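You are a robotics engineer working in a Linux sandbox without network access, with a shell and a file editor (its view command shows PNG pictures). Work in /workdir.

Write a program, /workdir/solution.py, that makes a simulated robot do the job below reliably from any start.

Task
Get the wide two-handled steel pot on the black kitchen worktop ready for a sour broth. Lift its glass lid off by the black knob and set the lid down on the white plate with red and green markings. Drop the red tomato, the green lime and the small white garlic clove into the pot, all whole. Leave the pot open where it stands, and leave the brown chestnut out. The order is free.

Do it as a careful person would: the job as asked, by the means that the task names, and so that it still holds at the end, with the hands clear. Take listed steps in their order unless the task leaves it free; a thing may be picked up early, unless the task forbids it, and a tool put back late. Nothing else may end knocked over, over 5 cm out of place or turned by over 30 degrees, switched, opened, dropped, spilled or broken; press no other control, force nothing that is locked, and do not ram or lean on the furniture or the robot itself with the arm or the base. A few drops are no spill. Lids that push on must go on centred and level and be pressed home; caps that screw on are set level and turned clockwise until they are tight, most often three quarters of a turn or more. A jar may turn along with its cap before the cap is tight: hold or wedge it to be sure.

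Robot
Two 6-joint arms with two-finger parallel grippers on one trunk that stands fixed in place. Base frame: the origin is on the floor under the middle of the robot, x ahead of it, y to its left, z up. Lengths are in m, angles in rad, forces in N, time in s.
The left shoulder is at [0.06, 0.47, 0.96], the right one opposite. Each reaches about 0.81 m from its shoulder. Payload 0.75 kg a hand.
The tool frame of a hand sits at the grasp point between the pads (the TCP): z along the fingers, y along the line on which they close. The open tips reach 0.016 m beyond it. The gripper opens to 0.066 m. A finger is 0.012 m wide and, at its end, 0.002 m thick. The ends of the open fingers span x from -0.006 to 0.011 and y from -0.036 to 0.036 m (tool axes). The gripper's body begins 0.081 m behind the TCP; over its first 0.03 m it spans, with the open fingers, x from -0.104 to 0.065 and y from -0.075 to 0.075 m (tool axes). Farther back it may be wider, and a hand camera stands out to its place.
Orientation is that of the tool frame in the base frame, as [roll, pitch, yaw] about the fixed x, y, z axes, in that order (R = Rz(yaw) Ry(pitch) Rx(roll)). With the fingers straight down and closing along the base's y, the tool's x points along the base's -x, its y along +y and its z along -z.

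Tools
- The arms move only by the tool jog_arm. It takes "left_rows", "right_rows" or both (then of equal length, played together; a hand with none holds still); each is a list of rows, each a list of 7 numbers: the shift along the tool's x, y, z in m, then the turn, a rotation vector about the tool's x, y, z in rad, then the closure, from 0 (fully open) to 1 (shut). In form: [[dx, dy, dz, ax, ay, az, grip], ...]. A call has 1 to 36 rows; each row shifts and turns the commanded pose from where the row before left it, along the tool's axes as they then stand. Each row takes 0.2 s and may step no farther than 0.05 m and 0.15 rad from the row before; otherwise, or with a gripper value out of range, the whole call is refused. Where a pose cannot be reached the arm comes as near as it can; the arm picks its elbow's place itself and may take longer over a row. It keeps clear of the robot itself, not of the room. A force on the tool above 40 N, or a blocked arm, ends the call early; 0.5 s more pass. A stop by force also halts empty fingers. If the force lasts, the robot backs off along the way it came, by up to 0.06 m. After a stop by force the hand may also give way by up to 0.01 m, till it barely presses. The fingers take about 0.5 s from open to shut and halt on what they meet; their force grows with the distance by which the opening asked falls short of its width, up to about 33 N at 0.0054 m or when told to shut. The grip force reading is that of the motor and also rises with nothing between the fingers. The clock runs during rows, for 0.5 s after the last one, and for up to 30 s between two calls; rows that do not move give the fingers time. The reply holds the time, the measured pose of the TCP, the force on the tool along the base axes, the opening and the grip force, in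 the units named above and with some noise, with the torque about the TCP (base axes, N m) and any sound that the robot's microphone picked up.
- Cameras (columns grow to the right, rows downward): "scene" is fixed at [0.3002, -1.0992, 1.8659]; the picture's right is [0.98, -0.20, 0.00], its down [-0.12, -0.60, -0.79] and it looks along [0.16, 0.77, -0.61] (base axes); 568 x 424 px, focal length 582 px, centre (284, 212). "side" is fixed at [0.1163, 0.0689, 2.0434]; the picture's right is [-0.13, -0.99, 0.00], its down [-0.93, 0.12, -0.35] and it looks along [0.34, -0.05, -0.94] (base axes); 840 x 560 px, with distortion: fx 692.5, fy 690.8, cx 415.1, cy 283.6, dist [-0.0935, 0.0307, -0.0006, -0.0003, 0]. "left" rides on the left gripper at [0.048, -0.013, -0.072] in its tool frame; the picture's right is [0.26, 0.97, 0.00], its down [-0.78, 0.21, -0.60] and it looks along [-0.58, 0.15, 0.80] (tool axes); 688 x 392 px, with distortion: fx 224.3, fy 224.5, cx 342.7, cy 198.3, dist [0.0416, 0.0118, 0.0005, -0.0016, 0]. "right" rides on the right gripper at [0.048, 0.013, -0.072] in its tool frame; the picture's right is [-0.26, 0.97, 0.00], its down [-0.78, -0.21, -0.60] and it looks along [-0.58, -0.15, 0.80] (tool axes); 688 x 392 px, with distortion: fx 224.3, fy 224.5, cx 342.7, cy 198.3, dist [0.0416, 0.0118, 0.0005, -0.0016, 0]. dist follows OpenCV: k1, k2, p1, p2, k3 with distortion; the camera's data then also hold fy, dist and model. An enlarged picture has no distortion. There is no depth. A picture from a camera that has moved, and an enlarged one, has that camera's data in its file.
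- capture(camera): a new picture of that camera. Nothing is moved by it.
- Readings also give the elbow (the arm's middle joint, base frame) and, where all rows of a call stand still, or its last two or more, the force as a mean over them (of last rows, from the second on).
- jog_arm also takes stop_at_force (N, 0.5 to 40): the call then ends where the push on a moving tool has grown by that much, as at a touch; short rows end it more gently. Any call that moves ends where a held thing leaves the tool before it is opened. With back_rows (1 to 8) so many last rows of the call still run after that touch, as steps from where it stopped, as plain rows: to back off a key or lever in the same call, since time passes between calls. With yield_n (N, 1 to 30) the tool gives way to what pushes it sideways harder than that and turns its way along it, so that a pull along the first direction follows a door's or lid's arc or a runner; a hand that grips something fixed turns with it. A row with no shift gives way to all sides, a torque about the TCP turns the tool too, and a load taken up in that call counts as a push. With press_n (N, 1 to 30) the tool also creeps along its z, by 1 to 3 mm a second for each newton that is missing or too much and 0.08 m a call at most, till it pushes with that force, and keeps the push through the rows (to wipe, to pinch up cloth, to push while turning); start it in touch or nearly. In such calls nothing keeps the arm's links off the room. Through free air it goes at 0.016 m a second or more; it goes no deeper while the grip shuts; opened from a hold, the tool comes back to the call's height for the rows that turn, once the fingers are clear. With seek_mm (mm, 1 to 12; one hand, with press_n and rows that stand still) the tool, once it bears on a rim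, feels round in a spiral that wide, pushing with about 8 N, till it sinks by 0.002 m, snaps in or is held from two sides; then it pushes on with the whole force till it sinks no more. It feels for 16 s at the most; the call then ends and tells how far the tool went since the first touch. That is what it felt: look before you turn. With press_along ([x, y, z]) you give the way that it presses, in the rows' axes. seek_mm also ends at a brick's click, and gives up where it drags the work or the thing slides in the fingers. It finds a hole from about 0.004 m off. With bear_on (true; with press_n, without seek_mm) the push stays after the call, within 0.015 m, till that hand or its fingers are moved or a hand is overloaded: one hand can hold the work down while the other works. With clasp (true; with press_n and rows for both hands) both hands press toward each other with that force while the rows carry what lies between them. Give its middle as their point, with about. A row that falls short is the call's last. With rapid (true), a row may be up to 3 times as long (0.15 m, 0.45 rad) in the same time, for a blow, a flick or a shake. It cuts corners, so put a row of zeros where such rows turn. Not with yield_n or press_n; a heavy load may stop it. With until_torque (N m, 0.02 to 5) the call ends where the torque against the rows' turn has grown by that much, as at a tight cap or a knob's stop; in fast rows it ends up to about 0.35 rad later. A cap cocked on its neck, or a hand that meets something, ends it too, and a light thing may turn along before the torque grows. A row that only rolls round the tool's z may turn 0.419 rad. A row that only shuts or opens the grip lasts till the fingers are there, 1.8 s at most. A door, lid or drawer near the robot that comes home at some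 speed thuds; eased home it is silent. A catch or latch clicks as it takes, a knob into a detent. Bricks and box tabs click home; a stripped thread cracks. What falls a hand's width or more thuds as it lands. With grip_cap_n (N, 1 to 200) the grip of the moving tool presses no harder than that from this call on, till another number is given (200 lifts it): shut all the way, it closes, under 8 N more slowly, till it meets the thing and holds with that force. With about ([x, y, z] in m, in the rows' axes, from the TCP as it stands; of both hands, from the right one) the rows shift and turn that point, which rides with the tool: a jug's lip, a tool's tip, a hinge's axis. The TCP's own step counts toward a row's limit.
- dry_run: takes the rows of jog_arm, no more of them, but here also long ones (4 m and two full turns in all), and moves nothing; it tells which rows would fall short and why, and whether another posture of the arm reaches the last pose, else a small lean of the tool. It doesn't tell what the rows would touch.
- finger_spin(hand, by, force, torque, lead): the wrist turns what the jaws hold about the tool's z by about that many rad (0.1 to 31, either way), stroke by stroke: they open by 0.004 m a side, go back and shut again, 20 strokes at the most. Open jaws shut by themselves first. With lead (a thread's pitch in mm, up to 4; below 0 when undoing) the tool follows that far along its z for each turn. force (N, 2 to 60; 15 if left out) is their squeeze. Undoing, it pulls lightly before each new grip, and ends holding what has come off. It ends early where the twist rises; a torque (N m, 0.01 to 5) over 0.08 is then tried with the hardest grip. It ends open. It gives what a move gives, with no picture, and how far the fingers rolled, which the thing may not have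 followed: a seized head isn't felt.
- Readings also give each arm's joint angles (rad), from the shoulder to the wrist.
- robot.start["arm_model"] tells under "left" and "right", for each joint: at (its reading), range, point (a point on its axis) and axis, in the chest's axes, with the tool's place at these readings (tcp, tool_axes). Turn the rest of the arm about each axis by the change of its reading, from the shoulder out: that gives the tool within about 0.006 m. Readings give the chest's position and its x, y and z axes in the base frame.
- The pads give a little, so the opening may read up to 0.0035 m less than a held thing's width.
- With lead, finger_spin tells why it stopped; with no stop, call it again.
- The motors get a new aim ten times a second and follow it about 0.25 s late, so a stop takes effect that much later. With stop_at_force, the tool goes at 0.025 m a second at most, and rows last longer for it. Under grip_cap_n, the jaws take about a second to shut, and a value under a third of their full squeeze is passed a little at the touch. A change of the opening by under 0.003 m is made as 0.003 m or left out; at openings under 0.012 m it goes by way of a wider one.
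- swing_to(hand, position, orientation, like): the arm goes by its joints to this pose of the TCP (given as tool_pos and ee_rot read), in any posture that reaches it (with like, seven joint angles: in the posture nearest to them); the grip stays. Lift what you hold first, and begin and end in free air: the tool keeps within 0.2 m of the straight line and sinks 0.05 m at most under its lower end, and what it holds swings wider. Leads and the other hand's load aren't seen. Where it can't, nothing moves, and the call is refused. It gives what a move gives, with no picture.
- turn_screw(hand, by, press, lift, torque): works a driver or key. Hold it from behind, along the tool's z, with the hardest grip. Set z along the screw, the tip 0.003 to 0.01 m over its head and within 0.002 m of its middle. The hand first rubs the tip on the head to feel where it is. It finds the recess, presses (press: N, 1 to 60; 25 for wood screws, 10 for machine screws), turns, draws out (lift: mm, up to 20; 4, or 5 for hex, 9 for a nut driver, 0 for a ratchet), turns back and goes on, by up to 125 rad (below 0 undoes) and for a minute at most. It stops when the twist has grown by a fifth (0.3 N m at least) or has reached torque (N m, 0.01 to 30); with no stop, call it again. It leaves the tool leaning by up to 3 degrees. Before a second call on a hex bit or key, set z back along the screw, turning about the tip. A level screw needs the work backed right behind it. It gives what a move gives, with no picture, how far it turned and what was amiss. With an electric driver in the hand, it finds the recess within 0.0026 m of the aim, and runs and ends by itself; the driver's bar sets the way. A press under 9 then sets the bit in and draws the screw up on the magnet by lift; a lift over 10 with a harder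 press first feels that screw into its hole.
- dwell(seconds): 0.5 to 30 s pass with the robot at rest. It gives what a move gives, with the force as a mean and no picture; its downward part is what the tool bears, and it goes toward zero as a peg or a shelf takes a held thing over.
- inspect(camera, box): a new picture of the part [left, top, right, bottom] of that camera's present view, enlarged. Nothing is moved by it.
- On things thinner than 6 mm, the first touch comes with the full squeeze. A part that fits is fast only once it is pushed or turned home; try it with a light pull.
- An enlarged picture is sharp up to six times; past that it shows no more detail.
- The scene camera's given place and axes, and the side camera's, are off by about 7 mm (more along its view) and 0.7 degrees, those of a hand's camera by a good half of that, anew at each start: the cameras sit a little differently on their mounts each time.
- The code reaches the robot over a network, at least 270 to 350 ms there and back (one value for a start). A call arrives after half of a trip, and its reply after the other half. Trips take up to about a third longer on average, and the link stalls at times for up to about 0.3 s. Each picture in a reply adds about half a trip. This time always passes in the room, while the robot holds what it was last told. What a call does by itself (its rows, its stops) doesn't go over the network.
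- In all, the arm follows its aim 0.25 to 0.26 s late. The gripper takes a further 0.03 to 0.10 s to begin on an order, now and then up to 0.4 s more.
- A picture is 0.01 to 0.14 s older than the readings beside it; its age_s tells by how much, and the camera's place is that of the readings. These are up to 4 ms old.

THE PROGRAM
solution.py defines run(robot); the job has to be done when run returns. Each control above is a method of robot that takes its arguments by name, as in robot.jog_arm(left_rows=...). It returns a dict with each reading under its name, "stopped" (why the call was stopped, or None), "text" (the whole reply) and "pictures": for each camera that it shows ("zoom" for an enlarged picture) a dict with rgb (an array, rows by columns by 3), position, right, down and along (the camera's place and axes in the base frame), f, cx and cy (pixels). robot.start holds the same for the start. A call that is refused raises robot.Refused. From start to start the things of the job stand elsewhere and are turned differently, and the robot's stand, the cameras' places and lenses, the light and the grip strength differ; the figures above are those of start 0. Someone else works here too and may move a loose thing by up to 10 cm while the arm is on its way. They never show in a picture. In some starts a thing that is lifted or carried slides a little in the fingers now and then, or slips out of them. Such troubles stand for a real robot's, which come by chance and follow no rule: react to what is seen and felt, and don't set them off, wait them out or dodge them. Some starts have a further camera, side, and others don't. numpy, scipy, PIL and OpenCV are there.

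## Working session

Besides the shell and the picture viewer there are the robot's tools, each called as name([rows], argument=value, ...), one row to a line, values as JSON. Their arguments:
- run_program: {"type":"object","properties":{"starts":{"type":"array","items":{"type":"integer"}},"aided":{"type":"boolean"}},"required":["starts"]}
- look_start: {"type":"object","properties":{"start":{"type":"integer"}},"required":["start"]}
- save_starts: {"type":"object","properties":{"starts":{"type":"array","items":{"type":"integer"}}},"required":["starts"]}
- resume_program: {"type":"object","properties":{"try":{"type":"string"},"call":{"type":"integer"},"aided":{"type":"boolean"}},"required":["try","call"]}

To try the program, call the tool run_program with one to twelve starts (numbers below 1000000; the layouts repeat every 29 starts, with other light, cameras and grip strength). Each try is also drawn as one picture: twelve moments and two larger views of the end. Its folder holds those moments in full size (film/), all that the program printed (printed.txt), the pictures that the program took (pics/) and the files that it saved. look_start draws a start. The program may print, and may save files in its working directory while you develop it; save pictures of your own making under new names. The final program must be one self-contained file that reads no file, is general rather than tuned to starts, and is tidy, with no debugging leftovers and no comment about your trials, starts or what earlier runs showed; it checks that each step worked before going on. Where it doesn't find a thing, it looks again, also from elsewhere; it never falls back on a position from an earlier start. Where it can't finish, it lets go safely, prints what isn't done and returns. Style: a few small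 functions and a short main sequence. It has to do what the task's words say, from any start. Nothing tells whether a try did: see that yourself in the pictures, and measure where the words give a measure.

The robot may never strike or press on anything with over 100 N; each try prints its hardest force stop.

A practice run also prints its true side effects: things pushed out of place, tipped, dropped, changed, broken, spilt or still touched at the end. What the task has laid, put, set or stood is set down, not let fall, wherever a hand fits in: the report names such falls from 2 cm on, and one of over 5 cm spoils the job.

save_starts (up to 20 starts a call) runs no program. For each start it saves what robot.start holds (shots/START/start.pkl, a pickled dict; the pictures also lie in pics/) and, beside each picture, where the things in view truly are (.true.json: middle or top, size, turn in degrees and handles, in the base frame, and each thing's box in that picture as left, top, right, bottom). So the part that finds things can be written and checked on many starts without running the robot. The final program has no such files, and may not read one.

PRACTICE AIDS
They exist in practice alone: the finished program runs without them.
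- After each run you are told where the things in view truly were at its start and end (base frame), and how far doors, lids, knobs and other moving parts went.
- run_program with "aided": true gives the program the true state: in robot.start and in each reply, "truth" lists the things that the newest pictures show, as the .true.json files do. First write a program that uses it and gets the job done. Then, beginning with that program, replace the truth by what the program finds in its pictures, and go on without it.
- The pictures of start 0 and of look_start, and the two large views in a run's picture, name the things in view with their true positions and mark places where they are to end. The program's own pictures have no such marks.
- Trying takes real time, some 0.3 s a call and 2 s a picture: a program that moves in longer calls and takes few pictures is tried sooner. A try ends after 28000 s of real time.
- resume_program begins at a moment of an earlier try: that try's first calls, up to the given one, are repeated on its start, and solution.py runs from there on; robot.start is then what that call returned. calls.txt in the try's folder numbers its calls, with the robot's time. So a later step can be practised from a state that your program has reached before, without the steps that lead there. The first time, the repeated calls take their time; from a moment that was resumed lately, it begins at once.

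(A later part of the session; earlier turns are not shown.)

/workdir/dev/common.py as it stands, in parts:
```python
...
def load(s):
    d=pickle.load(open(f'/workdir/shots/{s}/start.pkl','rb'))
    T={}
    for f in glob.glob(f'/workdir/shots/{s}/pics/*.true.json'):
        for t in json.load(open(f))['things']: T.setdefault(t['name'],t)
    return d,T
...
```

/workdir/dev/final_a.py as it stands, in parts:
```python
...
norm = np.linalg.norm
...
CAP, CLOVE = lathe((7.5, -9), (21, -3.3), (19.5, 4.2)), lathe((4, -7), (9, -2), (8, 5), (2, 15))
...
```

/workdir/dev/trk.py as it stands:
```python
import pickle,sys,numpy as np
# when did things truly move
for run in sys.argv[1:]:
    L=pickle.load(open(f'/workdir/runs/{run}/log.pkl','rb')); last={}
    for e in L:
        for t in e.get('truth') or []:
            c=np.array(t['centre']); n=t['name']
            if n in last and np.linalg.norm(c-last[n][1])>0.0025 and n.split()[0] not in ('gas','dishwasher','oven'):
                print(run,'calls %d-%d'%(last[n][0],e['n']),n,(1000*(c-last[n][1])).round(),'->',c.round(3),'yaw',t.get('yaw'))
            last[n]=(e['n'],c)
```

run_program(starts=[10011,10006,10005], aided=true)

```text
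start 10011: the program ran to its end; ended at 322 s after 123 calls; force stops 0; side effects: none; picture: runs/025_start10011/film.png
truly, at the start (base frame, m): steel pot lid middle [0.585, -0.148, 1.028], turned -90.0 degrees; breakfast plate middle [0.59, -0.358, 0.931], turned -90.0 degrees; tomato middle [0.581, 0.057, 0.944], turned -101.0 degrees; steel pot middle [0.585, -0.148, 0.962], turned 0.0 degrees; lime middle [0.535, 0.209, 0.943], turned 147.0 degrees; garlic clove middle [0.498, 0.347, 0.931], turned -134.0 degrees; dishwasher program dial middle [0.5, 0.459, 0.812], turned to 0.0 degrees (shut 0.0, open 240.0); dishwasher power button middle [0.509, 0.522, 0.806], slid to -0.0 (shut 0.0, open 0.002)
truly, at the end (base frame, m): steel pot lid middle [0.589, -0.36, 0.966], turned -89.0 degrees; breakfast plate middle [0.59, -0.358, 0.931], turned -90.0 degrees; tomato middle [0.533, -0.175, 0.952], turned -21.0 degrees; steel pot middle [0.585, -0.148, 0.962], turned 0.0 degrees; lime middle [0.573, -0.105, 0.947], turned 103.0 degrees; garlic clove middle [0.547, -0.074, 0.931], turned 149.0 degrees; dishwasher program dial middle [0.5, 0.459, 0.812], turned to 0.0 degrees (shut 0.0, open 240.0); dishwasher power button middle [0.509, 0.522, 0.806], slid to -0.0 (shut 0.0, open 0.002)
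truly, parts that move: dishwasher program dial turns from 0 (shut) to 240 (open) degrees: 0 at the start, 0 to 0 on the way, 0 at the end; dishwasher power button slides from 0 (shut) to 2 (open) mm: -0 at the start, -0 to -0 on the way, -0 at the end; kitchen top drawer slides from 0 (shut) to 410 (open) mm: 0 at the start, 0 to 0 on the way, 0 at the end; dishwasher start button slides from 0 (shut) to 2 (open) mm: -0 at the start, -0 to -0 on the way, -0 at the end; kettle switch turns from 0 (shut) to 14 (open) degrees: 0 at the start, 0 to 0 on the way, 0 at the end
liR toL toR gaL liL calls 123 pictures 53 time 320.6 side

start 10006: the program ran to its end; ended at 327 s after 123 calls; force stops 3, the hardest at 40 N; side effects: none; picture: runs/025_start10006/film.png
truly, at the start (base frame, m): steel pot lid middle [0.6, -0.126, 1.028], turned 93.0 degrees; breakfast plate middle [0.59, -0.376, 0.931], turned -90.0 degrees; tomato middle [0.588, 0.054, 0.944], turned -62.0 degrees; steel pot middle [0.6, -0.126, 0.962], turned -177.0 degrees; lime middle [0.651, 0.253, 0.943], turned -152.0 degrees; garlic clove middle [0.702, 0.34, 0.931], turned 7.0 degrees; dishwasher program dial middle [0.5, 0.459, 0.812], turned to 0.0 degrees (shut 0.0, open 240.0); dishwasher power button middle [0.509, 0.522, 0.806], slid to -0.0 (shut 0.0, open 0.002)
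truly, at the end (base frame, m): steel pot lid middle [0.593, -0.386, 0.966], turned 90.0 degrees; breakfast plate middle [0.591, -0.376, 0.931], turned -90.0 degrees; tomato middle [0.554, -0.089, 0.952], turned -160.0 degrees; steel pot middle [0.6, -0.126, 0.962], turned -177.0 degrees; lime middle [0.572, -0.177, 0.946], turned -130.0 degrees; garlic clove middle [0.605, -0.134, 0.931], turned 116.0 degrees
truly, parts that move: dishwasher program dial turns from 0 (shut) to 240 (open) degrees: 0 at the start, 0 to 0 on the way, 0 at the end; dishwasher power button slides from 0 (shut) to 2 (open) mm: -0 at the start, -0 to -0 on the way, -0 at the end; kitchen top drawer slides from 0 (shut) to 410 (open) mm: 0 at the start, 0 to 0 on the way, 0 at the end; kettle switch turns from 0 (shut) to 14 (open) degrees: 0 at the start, 0 to 0 on the way, 0 at the end; gas hob back left knob turns from 0 (shut) to 160 (open) degrees: 0 at the start, 0 to 0 on the way, 0 at the end; gas hob front left knob turns from 0 (shut) to 160 (open) degrees: 0 at the start, 0 to 0 on the way, 0 at the end; gas hob back right knob turns from 0 (shut) to 160 (open) degrees: 0 at the start, 0 to 0 on the way, 0 at the end; gas hob front right knob turns from 0 (shut) to 160 (open) degrees: 0 at the start, 0 to 0 on the way, 0 at the end
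Trouble: the lid is not where it was seen
[call 61 stopped: stopped in row 3 (left hand): the force on the tool passed its limit at 40 N (the readings]
[call 85 stopped: stopped in row 3 (left hand): the force on the tool passed its limit at 40 N (the readings]
[call 86 stopped: stopped in row 2 (left hand): the force on the tool passed its limit at 40 N (the readings]
Trouble: the garlic is not where it was seen
liR liR toL liL gaL gaL calls 123 pictures 56 time 325.9 side

start 10005: the program ran to its end; ended at 326 s after 121 calls; force stops 0; side effects: none; picture: runs/025_start10005/film.png
truly, at the start (base frame, m): steel pot lid middle [0.585, -0.148, 1.028], turned -90.0 degrees; breakfast plate middle [0.59, -0.358, 0.931], turned -90.0 degrees; tomato middle [0.622, 0.056, 0.944], turned -145.0 degrees; steel pot middle [0.585, -0.148, 0.962], turned 0.0 degrees; lime middle [0.52, 0.159, 0.943], turned -116.0 degrees; garlic clove middle [0.497, 0.397, 0.931], turned -63.0 degrees; dishwasher program dial middle [0.5, 0.459, 0.812], turned to 0.0 degrees (shut 0.0, open 240.0); dishwasher power button middle [0.509, 0.521, 0.806], slid to -0.0 (shut 0.0, open 0.002)
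truly, at the end (base frame, m): steel pot lid middle [0.59, -0.369, 0.966], turned -93.0 degrees; breakfast plate middle [0.59, -0.358, 0.931], turned -90.0 degrees; tomato middle [0.575, -0.147, 0.951], turned 179.0 degrees; steel pot middle [0.585, -0.148, 0.962], turned 0.0 degrees; lime middle [0.593, -0.081, 0.947], turned -22.0 degrees; garlic clove middle [0.58, -0.113, 0.935], turned -101.0 degrees; dishwasher program dial middle [0.5, 0.459, 0.812], turned to 0.0 degrees (shut 0.0, open 240.0); dishwasher power button middle [0.509, 0.521, 0.806], slid to -0.0 (shut 0.0, open 0.002)
truly, parts that move: dishwasher program dial turns from 0 (shut) to 240 (open) degrees: 0 at the start, 0 to 0 on the way, 0 at the end; dishwasher power button slides from 0 (shut) to 2 (open) mm: -0 at the start, -0 to -0 on the way, -0 at the end; kitchen top drawer slides from 0 (shut) to 410 (open) mm: 0 at the start, 0 to 0 on the way, 0 at the end; kettle switch turns from 0 (shut) to 14 (open) degrees: 0 at the start, 0 to 0 on the way, 0 at the end; gas hob front left knob turns from 0 (shut) to 160 (open) degrees: 0 at the start, 0 to 0 on the way, 0 at the end
Trouble: the lid is not where it was seen
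Trouble: the garlic is not where it was seen
liR toL liL liR gaL gaL calls 121 pictures 57 time 324.6 side
```

```bash
cd /workdir; cat > solution.py <<'E'
def run(robot):
    s = robot.start
    print('\n'.join(l for l in s['text'].split('\n') if not l.startswith(('left_', 'chest'))))
    r = robot.capture(camera='side')
    print([(t['name'], t['centre']) for t in r.get('truth', []) if t['name'] == 'tomato'])
    robot.capture(camera='right')
E
cd dev; sed -n '/STEP right tomato/,/STEP left/p' ../runs/025_start10011/notes.txt | grep -v '  see' | cut -c1-180
```

```text
[54] STEP right tomato goal None tilt 50 bend 0.58 room 0.025 front 0.490 cpu 4.0
[55]   move r travel [0.479, 0.007, 1.12] err [-0.3, -0.8, -5.3] bend 0.78 sag [6, 24, 8, -24, 10, 14] w 0.0660
[56]   move r travel [0.479, 0.007, 1.022] err [1.7, -0.5, -1.2] bend 1.09 sag [0, 26, 8, -9, 5, -4] w 0.0660
[59] LOOK tomato [0.553, 0.059, 0.947] score 0.47 range 0.193 from guess [2.0, -1.6, 4.2] ('from truth', [9.5, -2.9, 4.2])
[59]    offset [-12.5, 1.6, 5.5]
[60]   move r settle [0.516, 0.035, 0.984] err [0.3, -0.6, -0.5] bend 0.89 sag [0, 24, 15, -15, -3, 9] w 0.0660
[61] LOOK tomato [0.551, 0.061, 0.942] score 0.41 range 0.139 from guess [-0.6, 0.3, -0.9] ('from truth', [6.9, -1.0, -0.9])
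[61]    offset [-13.1, 1.9, 4.6]
[62]   move r settle [0.533, 0.047, 0.967] err [-0.1, -0.5, -0.1] bend 0.76 sag [1, 26, 8, -20, 10, 9] w 0.0660
[63] LOOK tomato [0.552, 0.061, 0.942] score 0.37 range 0.115 from guess [0.7, 0.4, -0.6] ('from truth', [8.2, -0.9, -0.6])
[63]    offset [-12.4, 2.3, 4.0]
[64]   move r settle [0.553, 0.062, 0.945] err [-0.3, 0.5, -0.4] bend 0.58 sag [0, 23, 17, -13, -2, 4] w 0.0660
[65] GRIP right 1.0 w 0.0529 [0.555, 0.062, 0.946]
[66] GRIP right 1.0 w 0.0537 [0.556, 0.063, 0.946]
[67]   move r settle [0.528, 0.034, 1.06] err [-2.6, 2.7, -4.0] bend 0.58 sag [4, 29, 17, -7, 1, -4] w 0.0536
[68]   move r carry [0.595, -0.151, 1.06] err [0.0, -1.0, 3.1] bend 0.72 sag [5, 28, 7, -13, 11, 2] w 0.0536
[71]   move r settle [0.595, -0.151, 1.005] err [1.1, -1.6, 1.9] bend 0.94 sag [2, 21, 18, -13, -5, 3] w 0.0536
[72] GRIP right 0.0 w 0.0655 [0.596, -0.153, 1.005]
[73]   move r move_thing [0.595, -0.151, 1.06] err [-1.5, 2.3, 2.5] bend 0.72 sag [6, 22, 7, -14, 4, 10] w 0.0655
[74]   move r travel [0.578, -0.158, 1.12] err [-0.6, 2.0, 1.3] bend 0.55 sag [8, 28, -7, -8, 13, 4] w 0.0655
[75]   move r travel [0.392, -0.472, 1.166] err [-6.7, 0.1, 8.6] bend 1.83 sag [9, -7, 2, -10, 2, 14] w 0.0655
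[77] STEP left garlic goal None tilt 32 bend 1.79 room 0.035 front 0.490 cpu 3.6
```

resume_program(try="024_start10011", call=66, aided=true)

```text
start 10011: the program ran to its end; ended at 175 s after 2 calls; force stops 0; side effects: tomato is still touched; picture: runs/026_start10011/film.png
truly, at the start (base frame, m): steel pot lid middle [0.585, -0.148, 1.028], turned -90.0 degrees; breakfast plate middle [0.59, -0.358, 0.931], turned -90.0 degrees; tomato middle [0.581, 0.057, 0.944], turned -101.0 degrees; steel pot middle [0.585, -0.148, 0.962], turned 0.0 degrees; lime middle [0.535, 0.209, 0.943], turned 147.0 degrees; garlic clove middle [0.498, 0.347, 0.931], turned -134.0 degrees; dishwasher program dial middle [0.5, 0.459, 0.812], turned to 0.0 degrees (shut 0.0, open 240.0); dishwasher power button middle [0.509, 0.522, 0.806], slid to -0.0 (shut 0.0, open 0.002)
truly, at the end (base frame, m): steel pot lid middle [0.592, -0.361, 0.966], turned -90.0 degrees; breakfast plate middle [0.59, -0.358, 0.931], turned -90.0 degrees; tomato middle [0.545, 0.061, 0.945], turned -102.0 degrees; steel pot middle [0.585, -0.148, 0.962], turned 0.0 degrees; lime middle [0.535, 0.209, 0.943], turned 147.0 degrees; garlic clove middle [0.498, 0.347, 0.931], turned -134.0 degrees; chestnut middle [0.698, 0.133, 0.929], turned -90.0 degrees; dishwasher start button middle [0.509, 0.177, 0.806], slid to -0.0 (shut 0.0, open 0.002); kitchen top drawer middle [0.722, -0.12, 0.764], slid to 0.0 (shut 0.0, open 0.41); dishwasher program dial middle [0.5, 0.459, 0.812], turned to 0.0 degrees (shut 0.0, open 240.0); dishwasher power button middle [0.509, 0.522, 0.806], slid to -0.0 (shut 0.0, open 0.002); kettle switch middle [0.819, 0.39, 0.958],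 turned to 0.0 degrees (shut 0.0, open 14.0)
truly, parts that move: dishwasher program dial turns from 0 (shut) to 240 (open) degrees: 0 at the start, 0 to 0 on the way, 0 at the end; dishwasher power button slides from 0 (shut) to 2 (open) mm: -0 at the start, -0 to -0 on the way, -0 at the end; kitchen top drawer slides from 0 (shut) to 410 (open) mm: 0 at the start, 0 to 0 on the way, 0 at the end; dishwasher start button slides from 0 (shut) to 2 (open) mm: -0 at the start, -0 to -0 on the way, -0 at the end; kettle switch turns from 0 (shut) to 14 (open) degrees: 0 at the start, 0 to 0 on the way, 0 at the end
time_s: 174.3
right_tool_pos: [0.5428, 0.0658, 0.9504]
right_ee_rot: [-3.136, 0.96, -2.503]
right_contact_force: [-3.0, -2.1, 3.2]
right_mean force: [-3.11, -4.42, 2.31]
right_wrist_torque: [-0.04, 0.23, -0.1]
right_gripper_width: 0.0532
right_finger_force: 5.1
right_joint angles: [0.897, 0.857, 0.0, 0.869, -0.449, 0.517, 0.545]
right_elbow: [0.226, -0.2622, 1.1119]
right joints allow a turn about the tool's z of: [2.443, -3.491]
[('tomato', [0.545, 0.061, 0.945])]
```

resume_program(try="024_start10011", call=67, aided=true)

```text
start 10011: the program ran to its end; ended at 179 s after 2 calls; force stops 0; side effects: none; picture: runs/027_start10011/film.png
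truly, at the start (base frame, m): steel pot lid middle [0.585, -0.148, 1.028], turned -90.0 degrees; breakfast plate middle [0.59, -0.358, 0.931], turned -90.0 degrees; tomato middle [0.581, 0.057, 0.944], turned -101.0 degrees; steel pot middle [0.585, -0.148, 0.962], turned 0.0 degrees; lime middle [0.535, 0.209, 0.943], turned 147.0 degrees; garlic clove middle [0.498, 0.347, 0.931], turned -134.0 degrees; dishwasher program dial middle [0.5, 0.459, 0.812], turned to 0.0 degrees (shut 0.0, open 240.0); dishwasher power button middle [0.509, 0.522, 0.806], slid to -0.0 (shut 0.0, open 0.002)
truly, at the end (base frame, m): steel pot lid middle [0.592, -0.361, 0.966], turned -90.0 degrees; breakfast plate middle [0.59, -0.358, 0.931], turned -90.0 degrees; tomato middle [0.154, -0.09, 0.072], turned -16.0 degrees; steel pot middle [0.585, -0.148, 0.962], turned 0.0 degrees; lime middle [0.535, 0.209, 0.943], turned 147.0 degrees; garlic clove middle [0.498, 0.347, 0.931], turned -134.0 degrees; chestnut middle [0.698, 0.133, 0.929], turned -90.0 degrees; dishwasher start button middle [0.509, 0.177, 0.806], slid to -0.0 (shut 0.0, open 0.002); dishwasher program dial middle [0.5, 0.459, 0.812], turned to 0.0 degrees (shut 0.0, open 240.0); kitchen top drawer middle [0.722, -0.12, 0.764], slid to 0.0 (shut 0.0, open 0.41); dishwasher power button middle [0.509, 0.522, 0.806], slid to -0.0 (shut 0.0, open 0.002)
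truly, parts that move: dishwasher program dial turns from 0 (shut) to 240 (open) degrees: 0 at the start, 0 to 0 on the way, 0 at the end; dishwasher power button slides from 0 (shut) to 2 (open) mm: -0 at the start, -0 to -0 on the way, -0 at the end; dishwasher start button slides from 0 (shut) to 2 (open) mm: -0 at the start, -0 to -0 on the way, -0 at the end; kitchen top drawer slides from 0 (shut) to 410 (open) mm: 0 at the start, 0 to 0 on the way, 0 at the end; kettle switch turns from 0 (shut) to 14 (open) degrees: 0 at the start, 0 to 0 on the way, 0 at the end
time_s: 178.0
right_tool_pos: [0.5274, 0.0502, 1.0576]
right_ee_rot: [3.136, 0.962, -2.513]
right_contact_force: [-12.8, -15.7, -6.5]
right_wrist_torque: [0.12, -0.22, 0.08]
right_gripper_width: 0.0284
right_finger_force: 0.1
right_joint angles: [0.901, 0.71, 0.0, 0.782, -0.328, 0.731, 0.405]
right_elbow: [0.21, -0.2809, 1.149]
right joints allow a turn about the tool's z of: [2.618, -3.316]
heard: thud
stopped in row 10 (right hand): the held thing left the tool; the commanded pose is now the measured one
[('tomato', [0.154, -0.09, 0.072])]
```

```bash
cd /workdir/runs; tail -32 017_start900009/solution.py; cat 018_start*/printed.txt | cut -c1-200 | head -20; cat 011_start22/printed.txt; cd ../dev; python trk.py 011_start22 | grep tomato
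```

```text
import numpy as np
from scipy.spatial.transform import Rotation
def show(r, tag):
    R = Rotation.from_euler('xyz', r['left_ee_rot']).as_matrix(); p = np.array(r['left_tool_pos'])
    g = [t for t in r.get('truth', []) if t['name'] == 'garlic clove']
    print(tag, 't %.1f' % r['time_s'], p.round(4), 'w', r['left_gripper_width'], 'f', r['left_finger_force'], (g[0]['centre'], g[0].get('yaw'), (1000 * (np.array(g[0]['centre']) - p) @ R).round(1)) if g else None, (r['stopped'] or '')[:60])
    return R
def run(robot):
    R = show(robot.start, 'start'); g = 1.0
    if DOWN: show(robot.jog_arm(left_rows=[[*(np.array([FWD, 0, -DOWN]) @ R).tolist(), 0, 0, 0, 0]]), 'down')
    r = robot.jog_arm(left_rows=[[0, 0, 0, 0, 0, 0, 1]] * 4, grip_cap_n=CAP); show(r, 'grip')
    if HOLD:
        g = 1 - (r['left_gripper_width'] - HOLD) / 0.066
        r = robot.jog_arm(left_rows=[[0, 0, 0, 0, 0, 0, g]] * 2); show(r, 'hold')
    robot.inspect(camera='left', box=[260, 100, 440, 240])
    for k in range(2):
        r = robot.jog_arm(left_rows=[[*(np.array([0, 0, 0.012]) @ R).tolist(), 0, 0, 0, g]] * (10 if k == 0 else 1)); show(r, k)
    robot.inspect(camera='left', box=[260, 100, 440, 240])
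DOWN, FWD, CAP, HOLD = 0, 0, 3, 0
start t 218.8 [0.5287 0.3291 0.9502] w 0.0659 f 0.1 ([0.53, 0.334, 0.931], -165.0, array([10.4,  5.2, 16.1])) 
grip t 223.2 [0.5307 0.3289 0.9504] w 0.016 f 9.1 ([0.531, 0.334, 0.931], -165.0, array([11.5,  5.1, 15.7])) 
hold t 224.5 [0.5305 0.3287 0.9503] w 0.0164 f 3.1 ([0.53, 0.334, 0.931], -165.0, array([12.1,  5.1, 15.1])) 
0 t 227.9 [0.5323 0.3274 1.0508] w 0.0164 f 3.0 ([0.532, 0.333, 1.031], -165.0, array([11.7,  5.4, 16.1])) 
1 t 229.0 [0.5327 0.3272 1.062 ] w 0.0164 f 3.2 ([0.532, 0.333, 1.043], -165.0, array([11.6,  5.5, 15.1])) 
[call 114 stopped: stopped in row 9 (right hand): the held thing left the tool; the commanded pose is now the]
Trouble: the tomato slipped out of the fingers
calls 120 pictures 51 time 274.5 side
011_start22 calls 111-112 tomato [ -9. -16.  42.] -> [ 0.632 -0.055  0.987] yaw -98.0
011_start22 calls 112-113 tomato [-4. 10. 58.] -> [ 0.628 -0.045  1.045] yaw -93.0
011_start22 calls 113-114 tomato [  -5. -123.  -94.] -> [ 0.623 -0.168  0.951] yaw -104.0
```

```bash
cd /workdir/dev; cat > exp_hold.py <<'E'
import numpy as np
from scipy.spatial.transform import Rotation
def show(r, tag):
    R = Rotation.from_euler('xyz', r['right_ee_rot']).as_matrix(); p = np.array(r['right_tool_pos'])
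    g = [t for t in r.get('truth', []) if t['name'] == 'tomato']
    print(tag, 't %.1f' % r['time_s'], p.round(4), 'w', r['right_gripper_width'], 'f', r['right_finger_force'], (g[0]['centre'], (1000 * (np.array(g[0]['centre']) - p) @ R).round(1)) if g else None, (r['stopped'] or '')[:70])
    return R
def run(robot):
    R = show(robot.start, 'start')
    if CAP: show(robot.jog_arm(right_rows=[[0, 0, 0, 0, 0, 0, 1]] * 4, grip_cap_n=CAP), 'grip')
    for k, (v, n) in enumerate(WAY):
        r = robot.jog_arm(right_rows=[[*(np.array(v) / n @ R).tolist(), 0, 0, 0, 1]] * n); show(r, k)
        if r['stopped']: break
    for k in range(2): show(robot.jog_arm(right_rows=[[0, 0, 0, 0, 0, 0, 1]]), 'after')
E
(cat exp_hold.py; echo "CAP, WAY = 2, [((-0.02, -0.02, 0.12), 11), ((0.05, -0.2, 0), 12)]") > ../solution.py
```

```text
(no output)
```

resume_program(try="024_start10011", call=66, aided=true)

```text
start 10011: the program ran to its end; ended at 182 s after 4 calls; force stops 0; side effects: tomato on the floor; picture: runs/028_start10011/film.png
truly, at the start (base frame, m): steel pot lid middle [0.585, -0.148, 1.028], turned -90.0 degrees; breakfast plate middle [0.59, -0.358, 0.931], turned -90.0 degrees; tomato middle [0.581, 0.057, 0.944], turned -101.0 degrees; steel pot middle [0.585, -0.148, 0.962], turned 0.0 degrees; lime middle [0.535, 0.209, 0.943], turned 147.0 degrees; garlic clove middle [0.498, 0.347, 0.931], turned -134.0 degrees; dishwasher program dial middle [0.5, 0.459, 0.812], turned to 0.0 degrees (shut 0.0, open 240.0); dishwasher power button middle [0.509, 0.522, 0.806], slid to -0.0 (shut 0.0, open 0.002)
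truly, at the end (base frame, m): steel pot lid middle [0.592, -0.361, 0.966], turned -90.0 degrees; breakfast plate middle [0.59, -0.358, 0.931], turned -90.0 degrees; tomato middle [0.343, 0.001, 0.026], turned -30.0 degrees; steel pot middle [0.585, -0.148, 0.962], turned 0.0 degrees; lime middle [0.535, 0.209, 0.943], turned 147.0 degrees; garlic clove middle [0.498, 0.347, 0.931], turned -134.0 degrees; chestnut middle [0.698, 0.133, 0.929], turned -90.0 degrees; dishwasher start button middle [0.509, 0.177, 0.806], slid to -0.0 (shut 0.0, open 0.002); kitchen top drawer middle [0.722, -0.12, 0.764], slid to 0.0 (shut 0.0, open 0.41); dishwasher program dial middle [0.5, 0.459, 0.812], turned to 0.0 degrees (shut 0.0, open 240.0); dishwasher power button middle [0.509, 0.522, 0.806], slid to -0.0 (shut 0.0, open 0.002)
truly, parts that move: dishwasher program dial turns from 0 (shut) to 240 (open) degrees: 0 at the start, 0 to 0 on the way, 0 at the end; dishwasher power button slides from 0 (shut) to 2 (open) mm: -0 at the start, -0 to -0 on the way, -0 at the end; dishwasher start button slides from 0 (shut) to 2 (open) mm: -0 at the start, -0 to -0 on the way, -0 at the end; kitchen top drawer slides from 0 (shut) to 410 (open) mm: 0 at the start, 0 to 0 on the way, 0 at the end; kettle switch turns from 0 (shut) to 14 (open) degrees: 0 at the start, 0 to 0 on the way, 0 at the end
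start t 174.3 [0.5428 0.0658 0.9504] w 0.0532 f 5.1 ([0.545, 0.061, 0.945], array([ 5.1, -5.2,  2.2])) 
grip t 175.9 [0.5428 0.0658 0.9502] w 0.0536 f 4.2 ([0.545, 0.061, 0.944], array([ 5.7, -5.2,  2.7])) 
0 t 179.4 [0.5263 0.0471 1.0436] w 0.0393 f 0.2 ([0.373, -0.031, 0.046], array([898.6,  40.7, 464.3])) stopped in row 11 (right hand): the held thing left the tool; the comm
after t 180.4 [0.5265 0.0469 1.0435] w 0.0241 f 0.0 ([0.336, -0.002, 0.026], array([921.7,  88.7, 465.4])) 
after t 181.7 [0.5262 0.047  1.0431] w 0.0009 f 0.1 ([0.343, 0.001, 0.026], array([916.1,  84.2, 473.2]))
```

```bash
cd /workdir/dev; (cat exp_hold.py; echo "CAP, WAY = 0, [((-0.0035, -0.0035, 0.02), 2)] * 7") > ../solution.py
```

```text
(no output)
```

resume_program(try="024_start10011", call=66, aided=true)

```text
start 10011: the program ran to its end; ended at 186 s after 9 calls; force stops 0; side effects: tomato is still touched; picture: runs/029_start10011/film.png
truly, at the start (base frame, m): steel pot lid middle [0.585, -0.148, 1.028], turned -90.0 degrees; breakfast plate middle [0.59, -0.358, 0.931], turned -90.0 degrees; tomato middle [0.581, 0.057, 0.944], turned -101.0 degrees; steel pot middle [0.585, -0.148, 0.962], turned 0.0 degrees; lime middle [0.535, 0.209, 0.943], turned 147.0 degrees; garlic clove middle [0.498, 0.347, 0.931], turned -134.0 degrees; dishwasher program dial middle [0.5, 0.459, 0.812], turned to 0.0 degrees (shut 0.0, open 240.0); dishwasher power button middle [0.509, 0.522, 0.806], slid to -0.0 (shut 0.0, open 0.002)
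truly, at the end (base frame, m): steel pot lid middle [0.592, -0.361, 0.966], turned -90.0 degrees; breakfast plate middle [0.59, -0.358, 0.931], turned -90.0 degrees; tomato middle [0.523, 0.038, 1.042], turned -94.0 degrees; steel pot middle [0.585, -0.148, 0.962], turned 0.0 degrees; lime middle [0.535, 0.209, 0.943], turned 147.0 degrees; garlic clove middle [0.498, 0.347, 0.931], turned -134.0 degrees; chestnut middle [0.698, 0.133, 0.929], turned -90.0 degrees; dishwasher start button middle [0.509, 0.177, 0.806], slid to -0.0 (shut 0.0, open 0.002); dishwasher program dial middle [0.5, 0.459, 0.812], turned to 0.0 degrees (shut 0.0, open 240.0); kitchen top drawer middle [0.722, -0.12, 0.764], slid to 0.0 (shut 0.0, open 0.41); dishwasher power button middle [0.509, 0.522, 0.806], slid to -0.0 (shut 0.0, open 0.002)
truly, parts that move: dishwasher program dial turns from 0 (shut) to 240 (open) degrees: 0 at the start, 0 to 0 on the way, 0 at the end; dishwasher power button slides from 0 (shut) to 2 (open) mm: -0 at the start, -0 to -0 on the way, -0 at the end; dishwasher start button slides from 0 (shut) to 2 (open) mm: -0 at the start, -0 to -0 on the way, -0 at the end; kitchen top drawer slides from 0 (shut) to 410 (open) mm: 0 at the start, 0 to 0 on the way, 0 at the end; kettle switch turns from 0 (shut) to 14 (open) degrees: 0 at the start, 0 to 0 on the way, 0 at the end
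start t 174.3 [0.5428 0.0658 0.9504] w 0.0532 f 5.1 ([0.545, 0.061, 0.945], array([ 5.1, -5.2,  2.2])) 
0 t 175.5 [0.5407 0.063  0.9495] w 0.0532 f 5.4 ([0.543, 0.059, 0.944], array([ 4.8, -4.5,  2.9])) 
1 t 176.7 [0.5374 0.0591 0.9592] w 0.053 f 5.2 ([0.54, 0.054, 0.954], array([ 4.8, -5.6,  2.5])) 
2 t 178.0 [0.5342 0.0551 0.9773] w 0.053 f 4.6 ([0.536, 0.051, 0.972], array([ 4.8, -4.3,  2.5])) 
3 t 179.7 [0.5306 0.0517 0.9971] w 0.0542 f 2.6 ([0.531, 0.046, 0.981], array([14.7, -4.6,  7.4])) 
4 t 180.9 [0.5282 0.0489 1.0162] w 0.0542 f 3.2 ([0.529, 0.043, 1.0], array([14.6, -5. ,  7.7])) 
5 t 182.2 [0.5253 0.0458 1.0369] w 0.0542 f 2.6 ([0.526, 0.04, 1.02], array([15.2, -4.8,  8.1])) 
6 t 183.4 [0.5225 0.0431 1.057 ] w 0.0542 f 2.7 ([0.523, 0.037, 1.04], array([15.5, -5. ,  7.9])) 
after t 184.4 [0.5223 0.0431 1.0578] w 0.0542 f 2.1 ([0.523, 0.037, 1.041], array([15.2, -5.1,  7.9])) 
after t 185.4 [0.5223 0.0434 1.0589] w 0.0542 f 2.8 ([0.523, 0.038, 1.042], array([15.1, -4.5,  8.2]))
```

```bash
cd /workdir/dev; cat > t_slide2.py <<'E'
import pickle,glob,sys,numpy as np
from scipy.spatial.transform import Rotation
n=0; runs=0
for f in sorted(sum([glob.glob(f'/workdir/runs/{p}_*/log.pkl') for p in sys.argv[1:]],[])):
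    L=pickle.load(open(f,'rb')); prev={}; runs+=1
    for e in L:
        if e['call']!='jog_arm' or not e.get('truth'): continue
        for side in ('left','right'):
            p=np.array(e[side+'_tool_pos']); R=Rotation.from_euler('xyz',e[side+'_ee_rot']).as_matrix(); w=e[side+'_gripper_width']
            held=[t for t in e['truth'] if t['name'] in('tomato','lime','garlic clove','steel pot lid') and np.linalg.norm(np.array(t['centre'])-p)<0.06 and 0.008<w<0.06]
            if not held:
                if w>0.06 or w<0.008: prev.pop(side,None)
                continue
            t=min(held,key=lambda t:np.linalg.norm(np.array(t['centre'])-p)); v=1000*(np.array(t['centre'])-p)@R
            if side in prev and prev[side][0]==t['name']:
                _,v0,w0,f0,z0=prev[side]; d=v-v0
                if np.hypot(d[0],d[2])>4.5 and 'set_down' not in e['stack'] and 'set_grip' not in e['stack']:
                    print(f.split('/')[-2],e['n'],t['name'][:9],'from',v0.round(),'by',d.round(),'base',(R@d).round(),'w %.1f>%.1f f %.1f>%.1f'%(1000*w0,1000*w,f0,e[side+'_finger_force']),'z %.2f>%.2f'%(z0,p[2]),'tilt %.0f'%np.degrees(np.arccos(-R[2,2])))
            else: n+=1
            prev[side]=(t['name'],v,w,e[side+'_finger_force'],p[2])
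print(n,'holds',runs,'runs')
E
python t_slide2.py 011 012 013 014 015 019 021 022 023 025
```

```text
012_start18 27 steel pot from [ 22. -12.  10.] by [-6.  1. -4.] base [-2. -0.  8.] w 41.7>41.7 f 21.6>21.6 z 1.08>1.09 tilt 67
012_start24 151 lime from [ 2. -2.  4.] by [-4.  0. -5.] base [-1. -0.  6.] w 52.6>52.6 f 9.1>9.3 z 1.07>1.06 tilt 45
013_start8 38 garlic cl from [ 2. -2.  6.] by [-5. -4. -1.] base [-2. -3.  5.] w 16.5>16.5 f 8.4>8.6 z 1.05>1.06 tilt 74
014_start30 22 steel pot from [17. 14. 11.] by [  9. -10.   1.] base [  2. -11.  -8.] w 41.9>41.9 f 30.3>29.7 z 1.09>1.09 tilt 58
014_start32 69 lime from [10.  3. -9.] by [1. 5. 5.] base [ 5.  2. -5.] w 40.3>40.3 f 9.8>9.8 z 1.05>1.05 tilt 32
014_start33 22 steel pot from [16.  5. 10.] by [ 5. -7. -0.] base [ 1. -8. -4.] w 42.6>42.6 f 33.3>32.9 z 1.09>1.09 tilt 59
014_start36 88 lime from [ -3. -12. -14.] by [  1. -12.  11.] base [ -1. -16.  -5.] w 44.2>44.1 f 8.1>8.4 z 1.04>1.06 tilt 68
014_start39 44 lime from [6. 2. 3.] by [ 5. -5.  1.] base [-3. -3. -5.] w 42.5>42.5 f 8.6>8.9 z 1.06>1.07 tilt 74
014_start39 99 garlic cl from [ 6. -0. 13.] by [ 6. -2.  2.] base [-2. -1. -6.] w 16.3>16.3 f 8.8>8.6 z 1.06>1.06 tilt 74
014_start40 75 lime from [  2.   5. -14.] by [3. 1. 5.] base [ 2. -0. -6.] w 41.2>41.2 f 7.9>8.0 z 1.05>1.05 tilt 45
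014_start42 21 steel pot from [ 24. -11.  14.] by [-4.  3. -2.] base [-1.  2.  5.] w 41.0>41.0 f 32.8>33.6 z 1.09>1.10 tilt 58
014_start42 67 lime from [5. 3. 1.] by [-3. 10. -5.] base [ 4. 10.  5.] w 45.7>45.7 f 9.1>9.6 z 1.06>1.06 tilt 74
014_start47 25 steel pot from [ 25. -13.  12.] by [-7.  2. -4.] base [-2.  1.  8.] w 41.1>41.1 f 19.0>17.5 z 1.09>1.09 tilt 66
015_start1001 90 lime from [  3. -10.   3.] by [-0. -0. -5.] base [-3. -2.  3.] w 48.4>48.4 f 7.8>8.3 z 1.06>1.06 tilt 55
015_start123456 69 lime from [ 7.  2. -5.] by [2. 7. 6.] base [ 6.  4. -6.] w 41.6>41.6 f 7.8>8.2 z 1.06>1.06 tilt 39
015_start2002 21 steel pot from [15. 14. 13.] by [  8. -10.   1.] base [  3. -11.  -7.] w 42.6>42.6 f 20.2>19.9 z 1.08>1.10 tilt 59
015_start345678 22 steel pot from [14.  9.  6.] by [  5. -10.   0.] base [ 4. -9. -4.] w 41.5>41.5 f 33.6>33.0 z 1.08>1.09 tilt 59
015_start40004 21 steel pot from [ 25. -11.  12.] by [-5.  3. -2.] base [-1.  3.  5.] w 40.6>40.6 f 21.7>22.1 z 1.09>1.10 tilt 58
015_start40004 78 lime from [7. 4. 2.] by [-3. 10. -5.] base [ 4. 10.  5.] w 44.1>44.1 f 9.2>8.7 z 1.06>1.06 tilt 74
015_start50005 21 steel pot from [ 29. -11.  15.] by [-6.  7. -1.] base [-2.  8.  5.] w 40.8>40.4 f 33.0>32.0 z 1.10>1.11 tilt 58
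015_start800008 21 steel pot from [22. 12. 15.] by [5. 0. 2.] base [-1. -0. -6.] w 40.5>40.5 f 24.6>24.5 z 1.09>1.11 tilt 59
015_start800008 88 lime from [-4.  8. -7.] by [ 3. -4.  5.] base [ 1. -4. -6.] w 49.2>49.2 f 9.4>9.3 z 1.05>1.06 tilt 25
015_start900009 46 lime from [-5.  7.  4.] by [15.  7. -0.] base [  0.  10. -13.] w 42.1>42.1 f 8.1>7.9 z 1.06>1.07 tilt 63
015_start900009 69 tomato from [14. 10. 11.] by [ 5.  4. -7.] base [-3.  8. -1.] w 51.9>50.3 f 7.7>8.3 z 1.07>1.07 tilt 62
019_start111 22 steel pot from [20. -6.  8.] by [-3. -3. -3.] base [ 1. -3.  5.] w 41.5>41.5 f 33.0>32.3 z 1.08>1.10 tilt 59
019_start111 80 lime from [ 6. -2. -2.] by [-3.  1. -4.] base [-1.  0.  5.] w 52.0>52.0 f 4.8>5.5 z 1.06>1.06 tilt 45
019_start111 125 tomato from [ 7. -4. -1.] by [-3.  2. -5.] base [-2.  1.  6.] w 52.0>52.0 f 5.0>5.7 z 1.06>1.07 tilt 45
019_start24 32 steel pot from [25. -7. 10.] by [-4. -5. -3.] base [ 1. -6.  5.] w 42.0>42.0 f 32.8>32.5 z 1.10>1.10 tilt 67
019_start33 23 steel pot from [17.  5. 10.] by [ 5. -8.  1.] base [ 1. -8. -5.] w 42.2>42.2 f 33.3>32.9 z 1.09>1.10 tilt 59
019_start333 23 steel pot from [22. 12. 15.] by [ 6. -0.  2.] base [-1. -1. -7.] w 40.5>40.5 f 32.6>32.6 z 1.10>1.10 tilt 59
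019_start333 47 tomato from [-2.  6. -4.] by [ 3. -1.  6.] base [ 2. -1. -6.] w 51.7>51.7 f 5.0>5.5 z 1.05>1.06 tilt 36
019_start444 22 steel pot from [ 32. -11.  11.] by [-6.  7. -1.] base [-2.  7.  5.] w 39.3>39.3 f 33.0>33.1 z 1.10>1.11 tilt 58
019_start53 171 garlic cl from [ 3. -2.  7.] by [-4. -3. -3.] base [ 1. -3.  5.] w 16.5>16.5 f 3.7>3.6 z 1.06>1.07 tilt 56
019_start555 23 steel pot from [16.  4.  7.] by [ 5. -7. -0.] base [ 1. -7. -4.] w 41.3>41.3 f 32.9>32.2 z 1.09>1.09 tilt 59
019_start700007 106 lime from [-3. -7. -2.] by [-1. -7.  5.] base [-1. -8. -1.] w 53.0>53.0 f 4.6>5.0 z 1.05>1.06 tilt 74
019_start900009 48 lime from [-2.  7.  3.] by [15.  6. -1.] base [  1.   9. -13.] w 42.1>42.1 f 5.4>5.9 z 1.06>1.06 tilt 67
019_start900009 96 garlic cl from [12.  4. 15.] by [7. 8. 2.] base [ 5.  6. -7.] w 16.4>16.4 f 3.0>2.7 z 1.07>1.07 tilt 68
021_start0 67 tomato from [ 1. -1. -4.] by [-5. -3. -1.] base [-2. -2.  5.] w 52.2>52.2 f 4.9>5.6 z 1.05>1.06 tilt 74
021_start23 41 lime from [-4.  7.  3.] by [14.  6. -0.] base [ -0.   9. -13.] w 42.2>42.2 f 5.2>5.0 z 1.06>1.07 tilt 63
021_start38 19 steel pot from [ 27. -10.  16.] by [-5.  6. -1.] base [-2.  6.  5.] w 40.5>40.5 f 30.3>30.5 z 1.10>1.11 tilt 58
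021_start50 112 tomato from [ 9.  1. -0.] by [-4. -1. -4.] base [1. 0. 6.] w 52.2>52.2 f 5.9>5.1 z 1.06>1.07 tilt 35
021_start50 132 lime from [2. 8. 1.] by [ 4. 10. -7.] base [ 3. 13. -2.] w 42.0>42.0 f 4.7>4.3 z 1.06>1.07 tilt 74
021_start58 19 steel pot from [15.  5. 10.] by [ 5. -7. -1.] base [ 1. -7. -3.] w 41.8>41.8 f 32.2>31.8 z 1.08>1.10 tilt 59
021_start58 40 tomato from [ 2. -4. -4.] by [-5. -0. -0.] base [ 1. -1.  5.] w 52.5>52.5 f 5.8>5.4 z 1.05>1.05 tilt 74
021_start58 60 lime from [-3.  0. -4.] by [-6. -3. -3.] base [-3. -1.  6.] w 47.0>47.0 f 4.5>4.3 z 1.06>1.06 tilt 74
021_start58 80 garlic cl from [-1. -1.  9.] by [-6. -4. -2.] base [-3. -3.  6.] w 16.6>16.6 f 4.2>4.4 z 1.06>1.04 tilt 73
021_start69 61 lime from [-3.  5. -6.] by [3. 1. 5.] base [ 2. -0. -6.] w 45.5>45.5 f 3.6>4.4 z 1.05>1.05 tilt 45
021_start7 81 lime from [ -5. -12. -13.] by [  1. -13.  11.] base [ -2. -16.  -5.] w 45.9>45.9 f 5.0>5.3 z 1.05>1.06 tilt 69
022_start0 61 tomato from [ 4.  8. -8.] by [-3. -4.  3.] base [ 6. -1. -2.] w 51.4>51.4 f 6.0>5.3 z 1.05>1.07 tilt 27
022_start0 81 lime from [ 4.  0. -4.] by [-4. -4. -4.] base [-5. -0.  5.] w 44.4>44.0 f 4.5>3.8 z 1.06>1.06 tilt 74
022_start0 104 garlic cl from [-0. -1.  6.] by [-6. -4. -2.] base [-3. -2.  6.] w 16.6>16.6 f 4.4>3.9 z 1.06>1.04 tilt 73
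022_start14 20 steel pot from [22. 12. 16.] by [6. 1. 3.] base [-1.  0. -7.] w 41.7>41.7 f 32.9>32.9 z 1.10>1.10 tilt 59
022_start14 81 lime from [ -3.   8. -10.] by [ 3. -1.  8.] base [ 3.  0. -8.] w 47.3>47.3 f 5.3>5.4 z 1.05>1.06 tilt 36
022_start14 124 garlic cl from [0. 8. 3.] by [ 3. -3.  4.] base [ 1. -3. -5.] w 17.1>17.1 f 2.1>2.2 z 1.05>1.06 tilt 36
022_start19 20 steel pot from [20.  6. 13.] by [-2. -1.  5.] base [ 5.  3. -1.] w 41.7>41.7 f 32.3>32.5 z 1.05>1.09 tilt 59
022_start23 41 lime from [-2.  8.  3.] by [15.  5. -1.] base [ -1.   9. -13.] w 41.8>41.8 f 5.0>5.5 z 1.06>1.07 tilt 63
022_start23 112 garlic cl from [16.  9. 18.] by [ 5.  6. -1.] base [ 3.  7. -4.] w 15.8>15.8 f 3.9>4.6 z 1.07>1.07 tilt 55
022_start25 21 steel pot from [30. -2. 21.] by [-5.  5. -0.] base [-3.  5.  4.] w 42.1>42.1 f 32.0>31.2 z 1.10>1.11 tilt 67
022_start32 100 garlic cl from [11.  2. 13.] by [ 4.  6. -1.] base [ 0.  7. -1.] w 16.5>16.5 f 3.3>2.9 z 1.07>1.06 tilt 31
022_start36 101 lime from [ -2. -11. -14.] by [  1. -16.  10.] base [ -5. -18.  -4.] w 45.4>45.4 f 5.4>5.2 z 1.05>1.05 tilt 74
022_start4 20 steel pot from [15.  5.  6.] by [ 5. -7. -2.] base [-1. -8. -3.] w 41.2>40.3 f 32.8>29.6 z 1.09>1.09 tilt 59
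023_start0 94 lime from [-1. -0. -5.] by [-5. -3. -3.] base [-4. -1.  6.] w 46.6>46.6 f 5.4>4.5 z 1.06>1.05 tilt 74
023_start0 117 garlic cl from [-1. -0.  8.] by [-7. -4. -1.] base [-3. -3.  7.] w 16.6>16.6 f 4.3>4.5 z 1.06>1.04 tilt 73
023_start23 43 lime from [-3.  7.  5.] by [14.  6. -0.] base [  0.   9. -12.] w 43.1>43.1 f 4.5>5.0 z 1.06>1.06 tilt 62
023_start36 82 lime from [ -2. -11. -15.] by [  1. -12.  11.] base [ -2. -16.  -5.] w 45.3>45.3 f 5.0>4.9 z 1.05>1.06 tilt 69
023_start36 122 garlic cl from [ 0. -6.  8.] by [ 11. -18.   9.] base [ -8. -16. -13.] w 16.6>16.6 f 3.9>4.5 z 1.05>1.05 tilt 74
025_start10005 22 steel pot from [15.  5. 10.] by [ 4. -7. -2.] base [ 0. -8. -3.] w 42.0>41.3 f 21.5>18.9 z 1.08>1.10 tilt 59
025_start10005 46 tomato from [ 1. -3. -6.] by [-6. -1.  0.] base [ 0. -2.  5.] w 52.0>52.0 f 4.0>4.2 z 1.05>1.06 tilt 75
025_start10005 69 lime from [ 0.  1. -4.] by [-5. -4. -3.] base [-4. -1.  6.] w 46.7>46.7 f 4.8>4.5 z 1.06>1.05 tilt 74
025_start10005 112 garlic cl from [-5. -2. 13.] by [-6. -3. -3.] base [-3. -2.  6.] w 16.7>16.7 f 3.2>2.8 z 1.06>1.05 tilt 73
025_start10006 32 steel pot from [15. 13. 11.] by [ 9. -8.  0.] base [  1. -10.  -8.] w 41.9>41.9 f 28.6>28.0 z 1.09>1.09 tilt 59
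404 holds 78 runs
```

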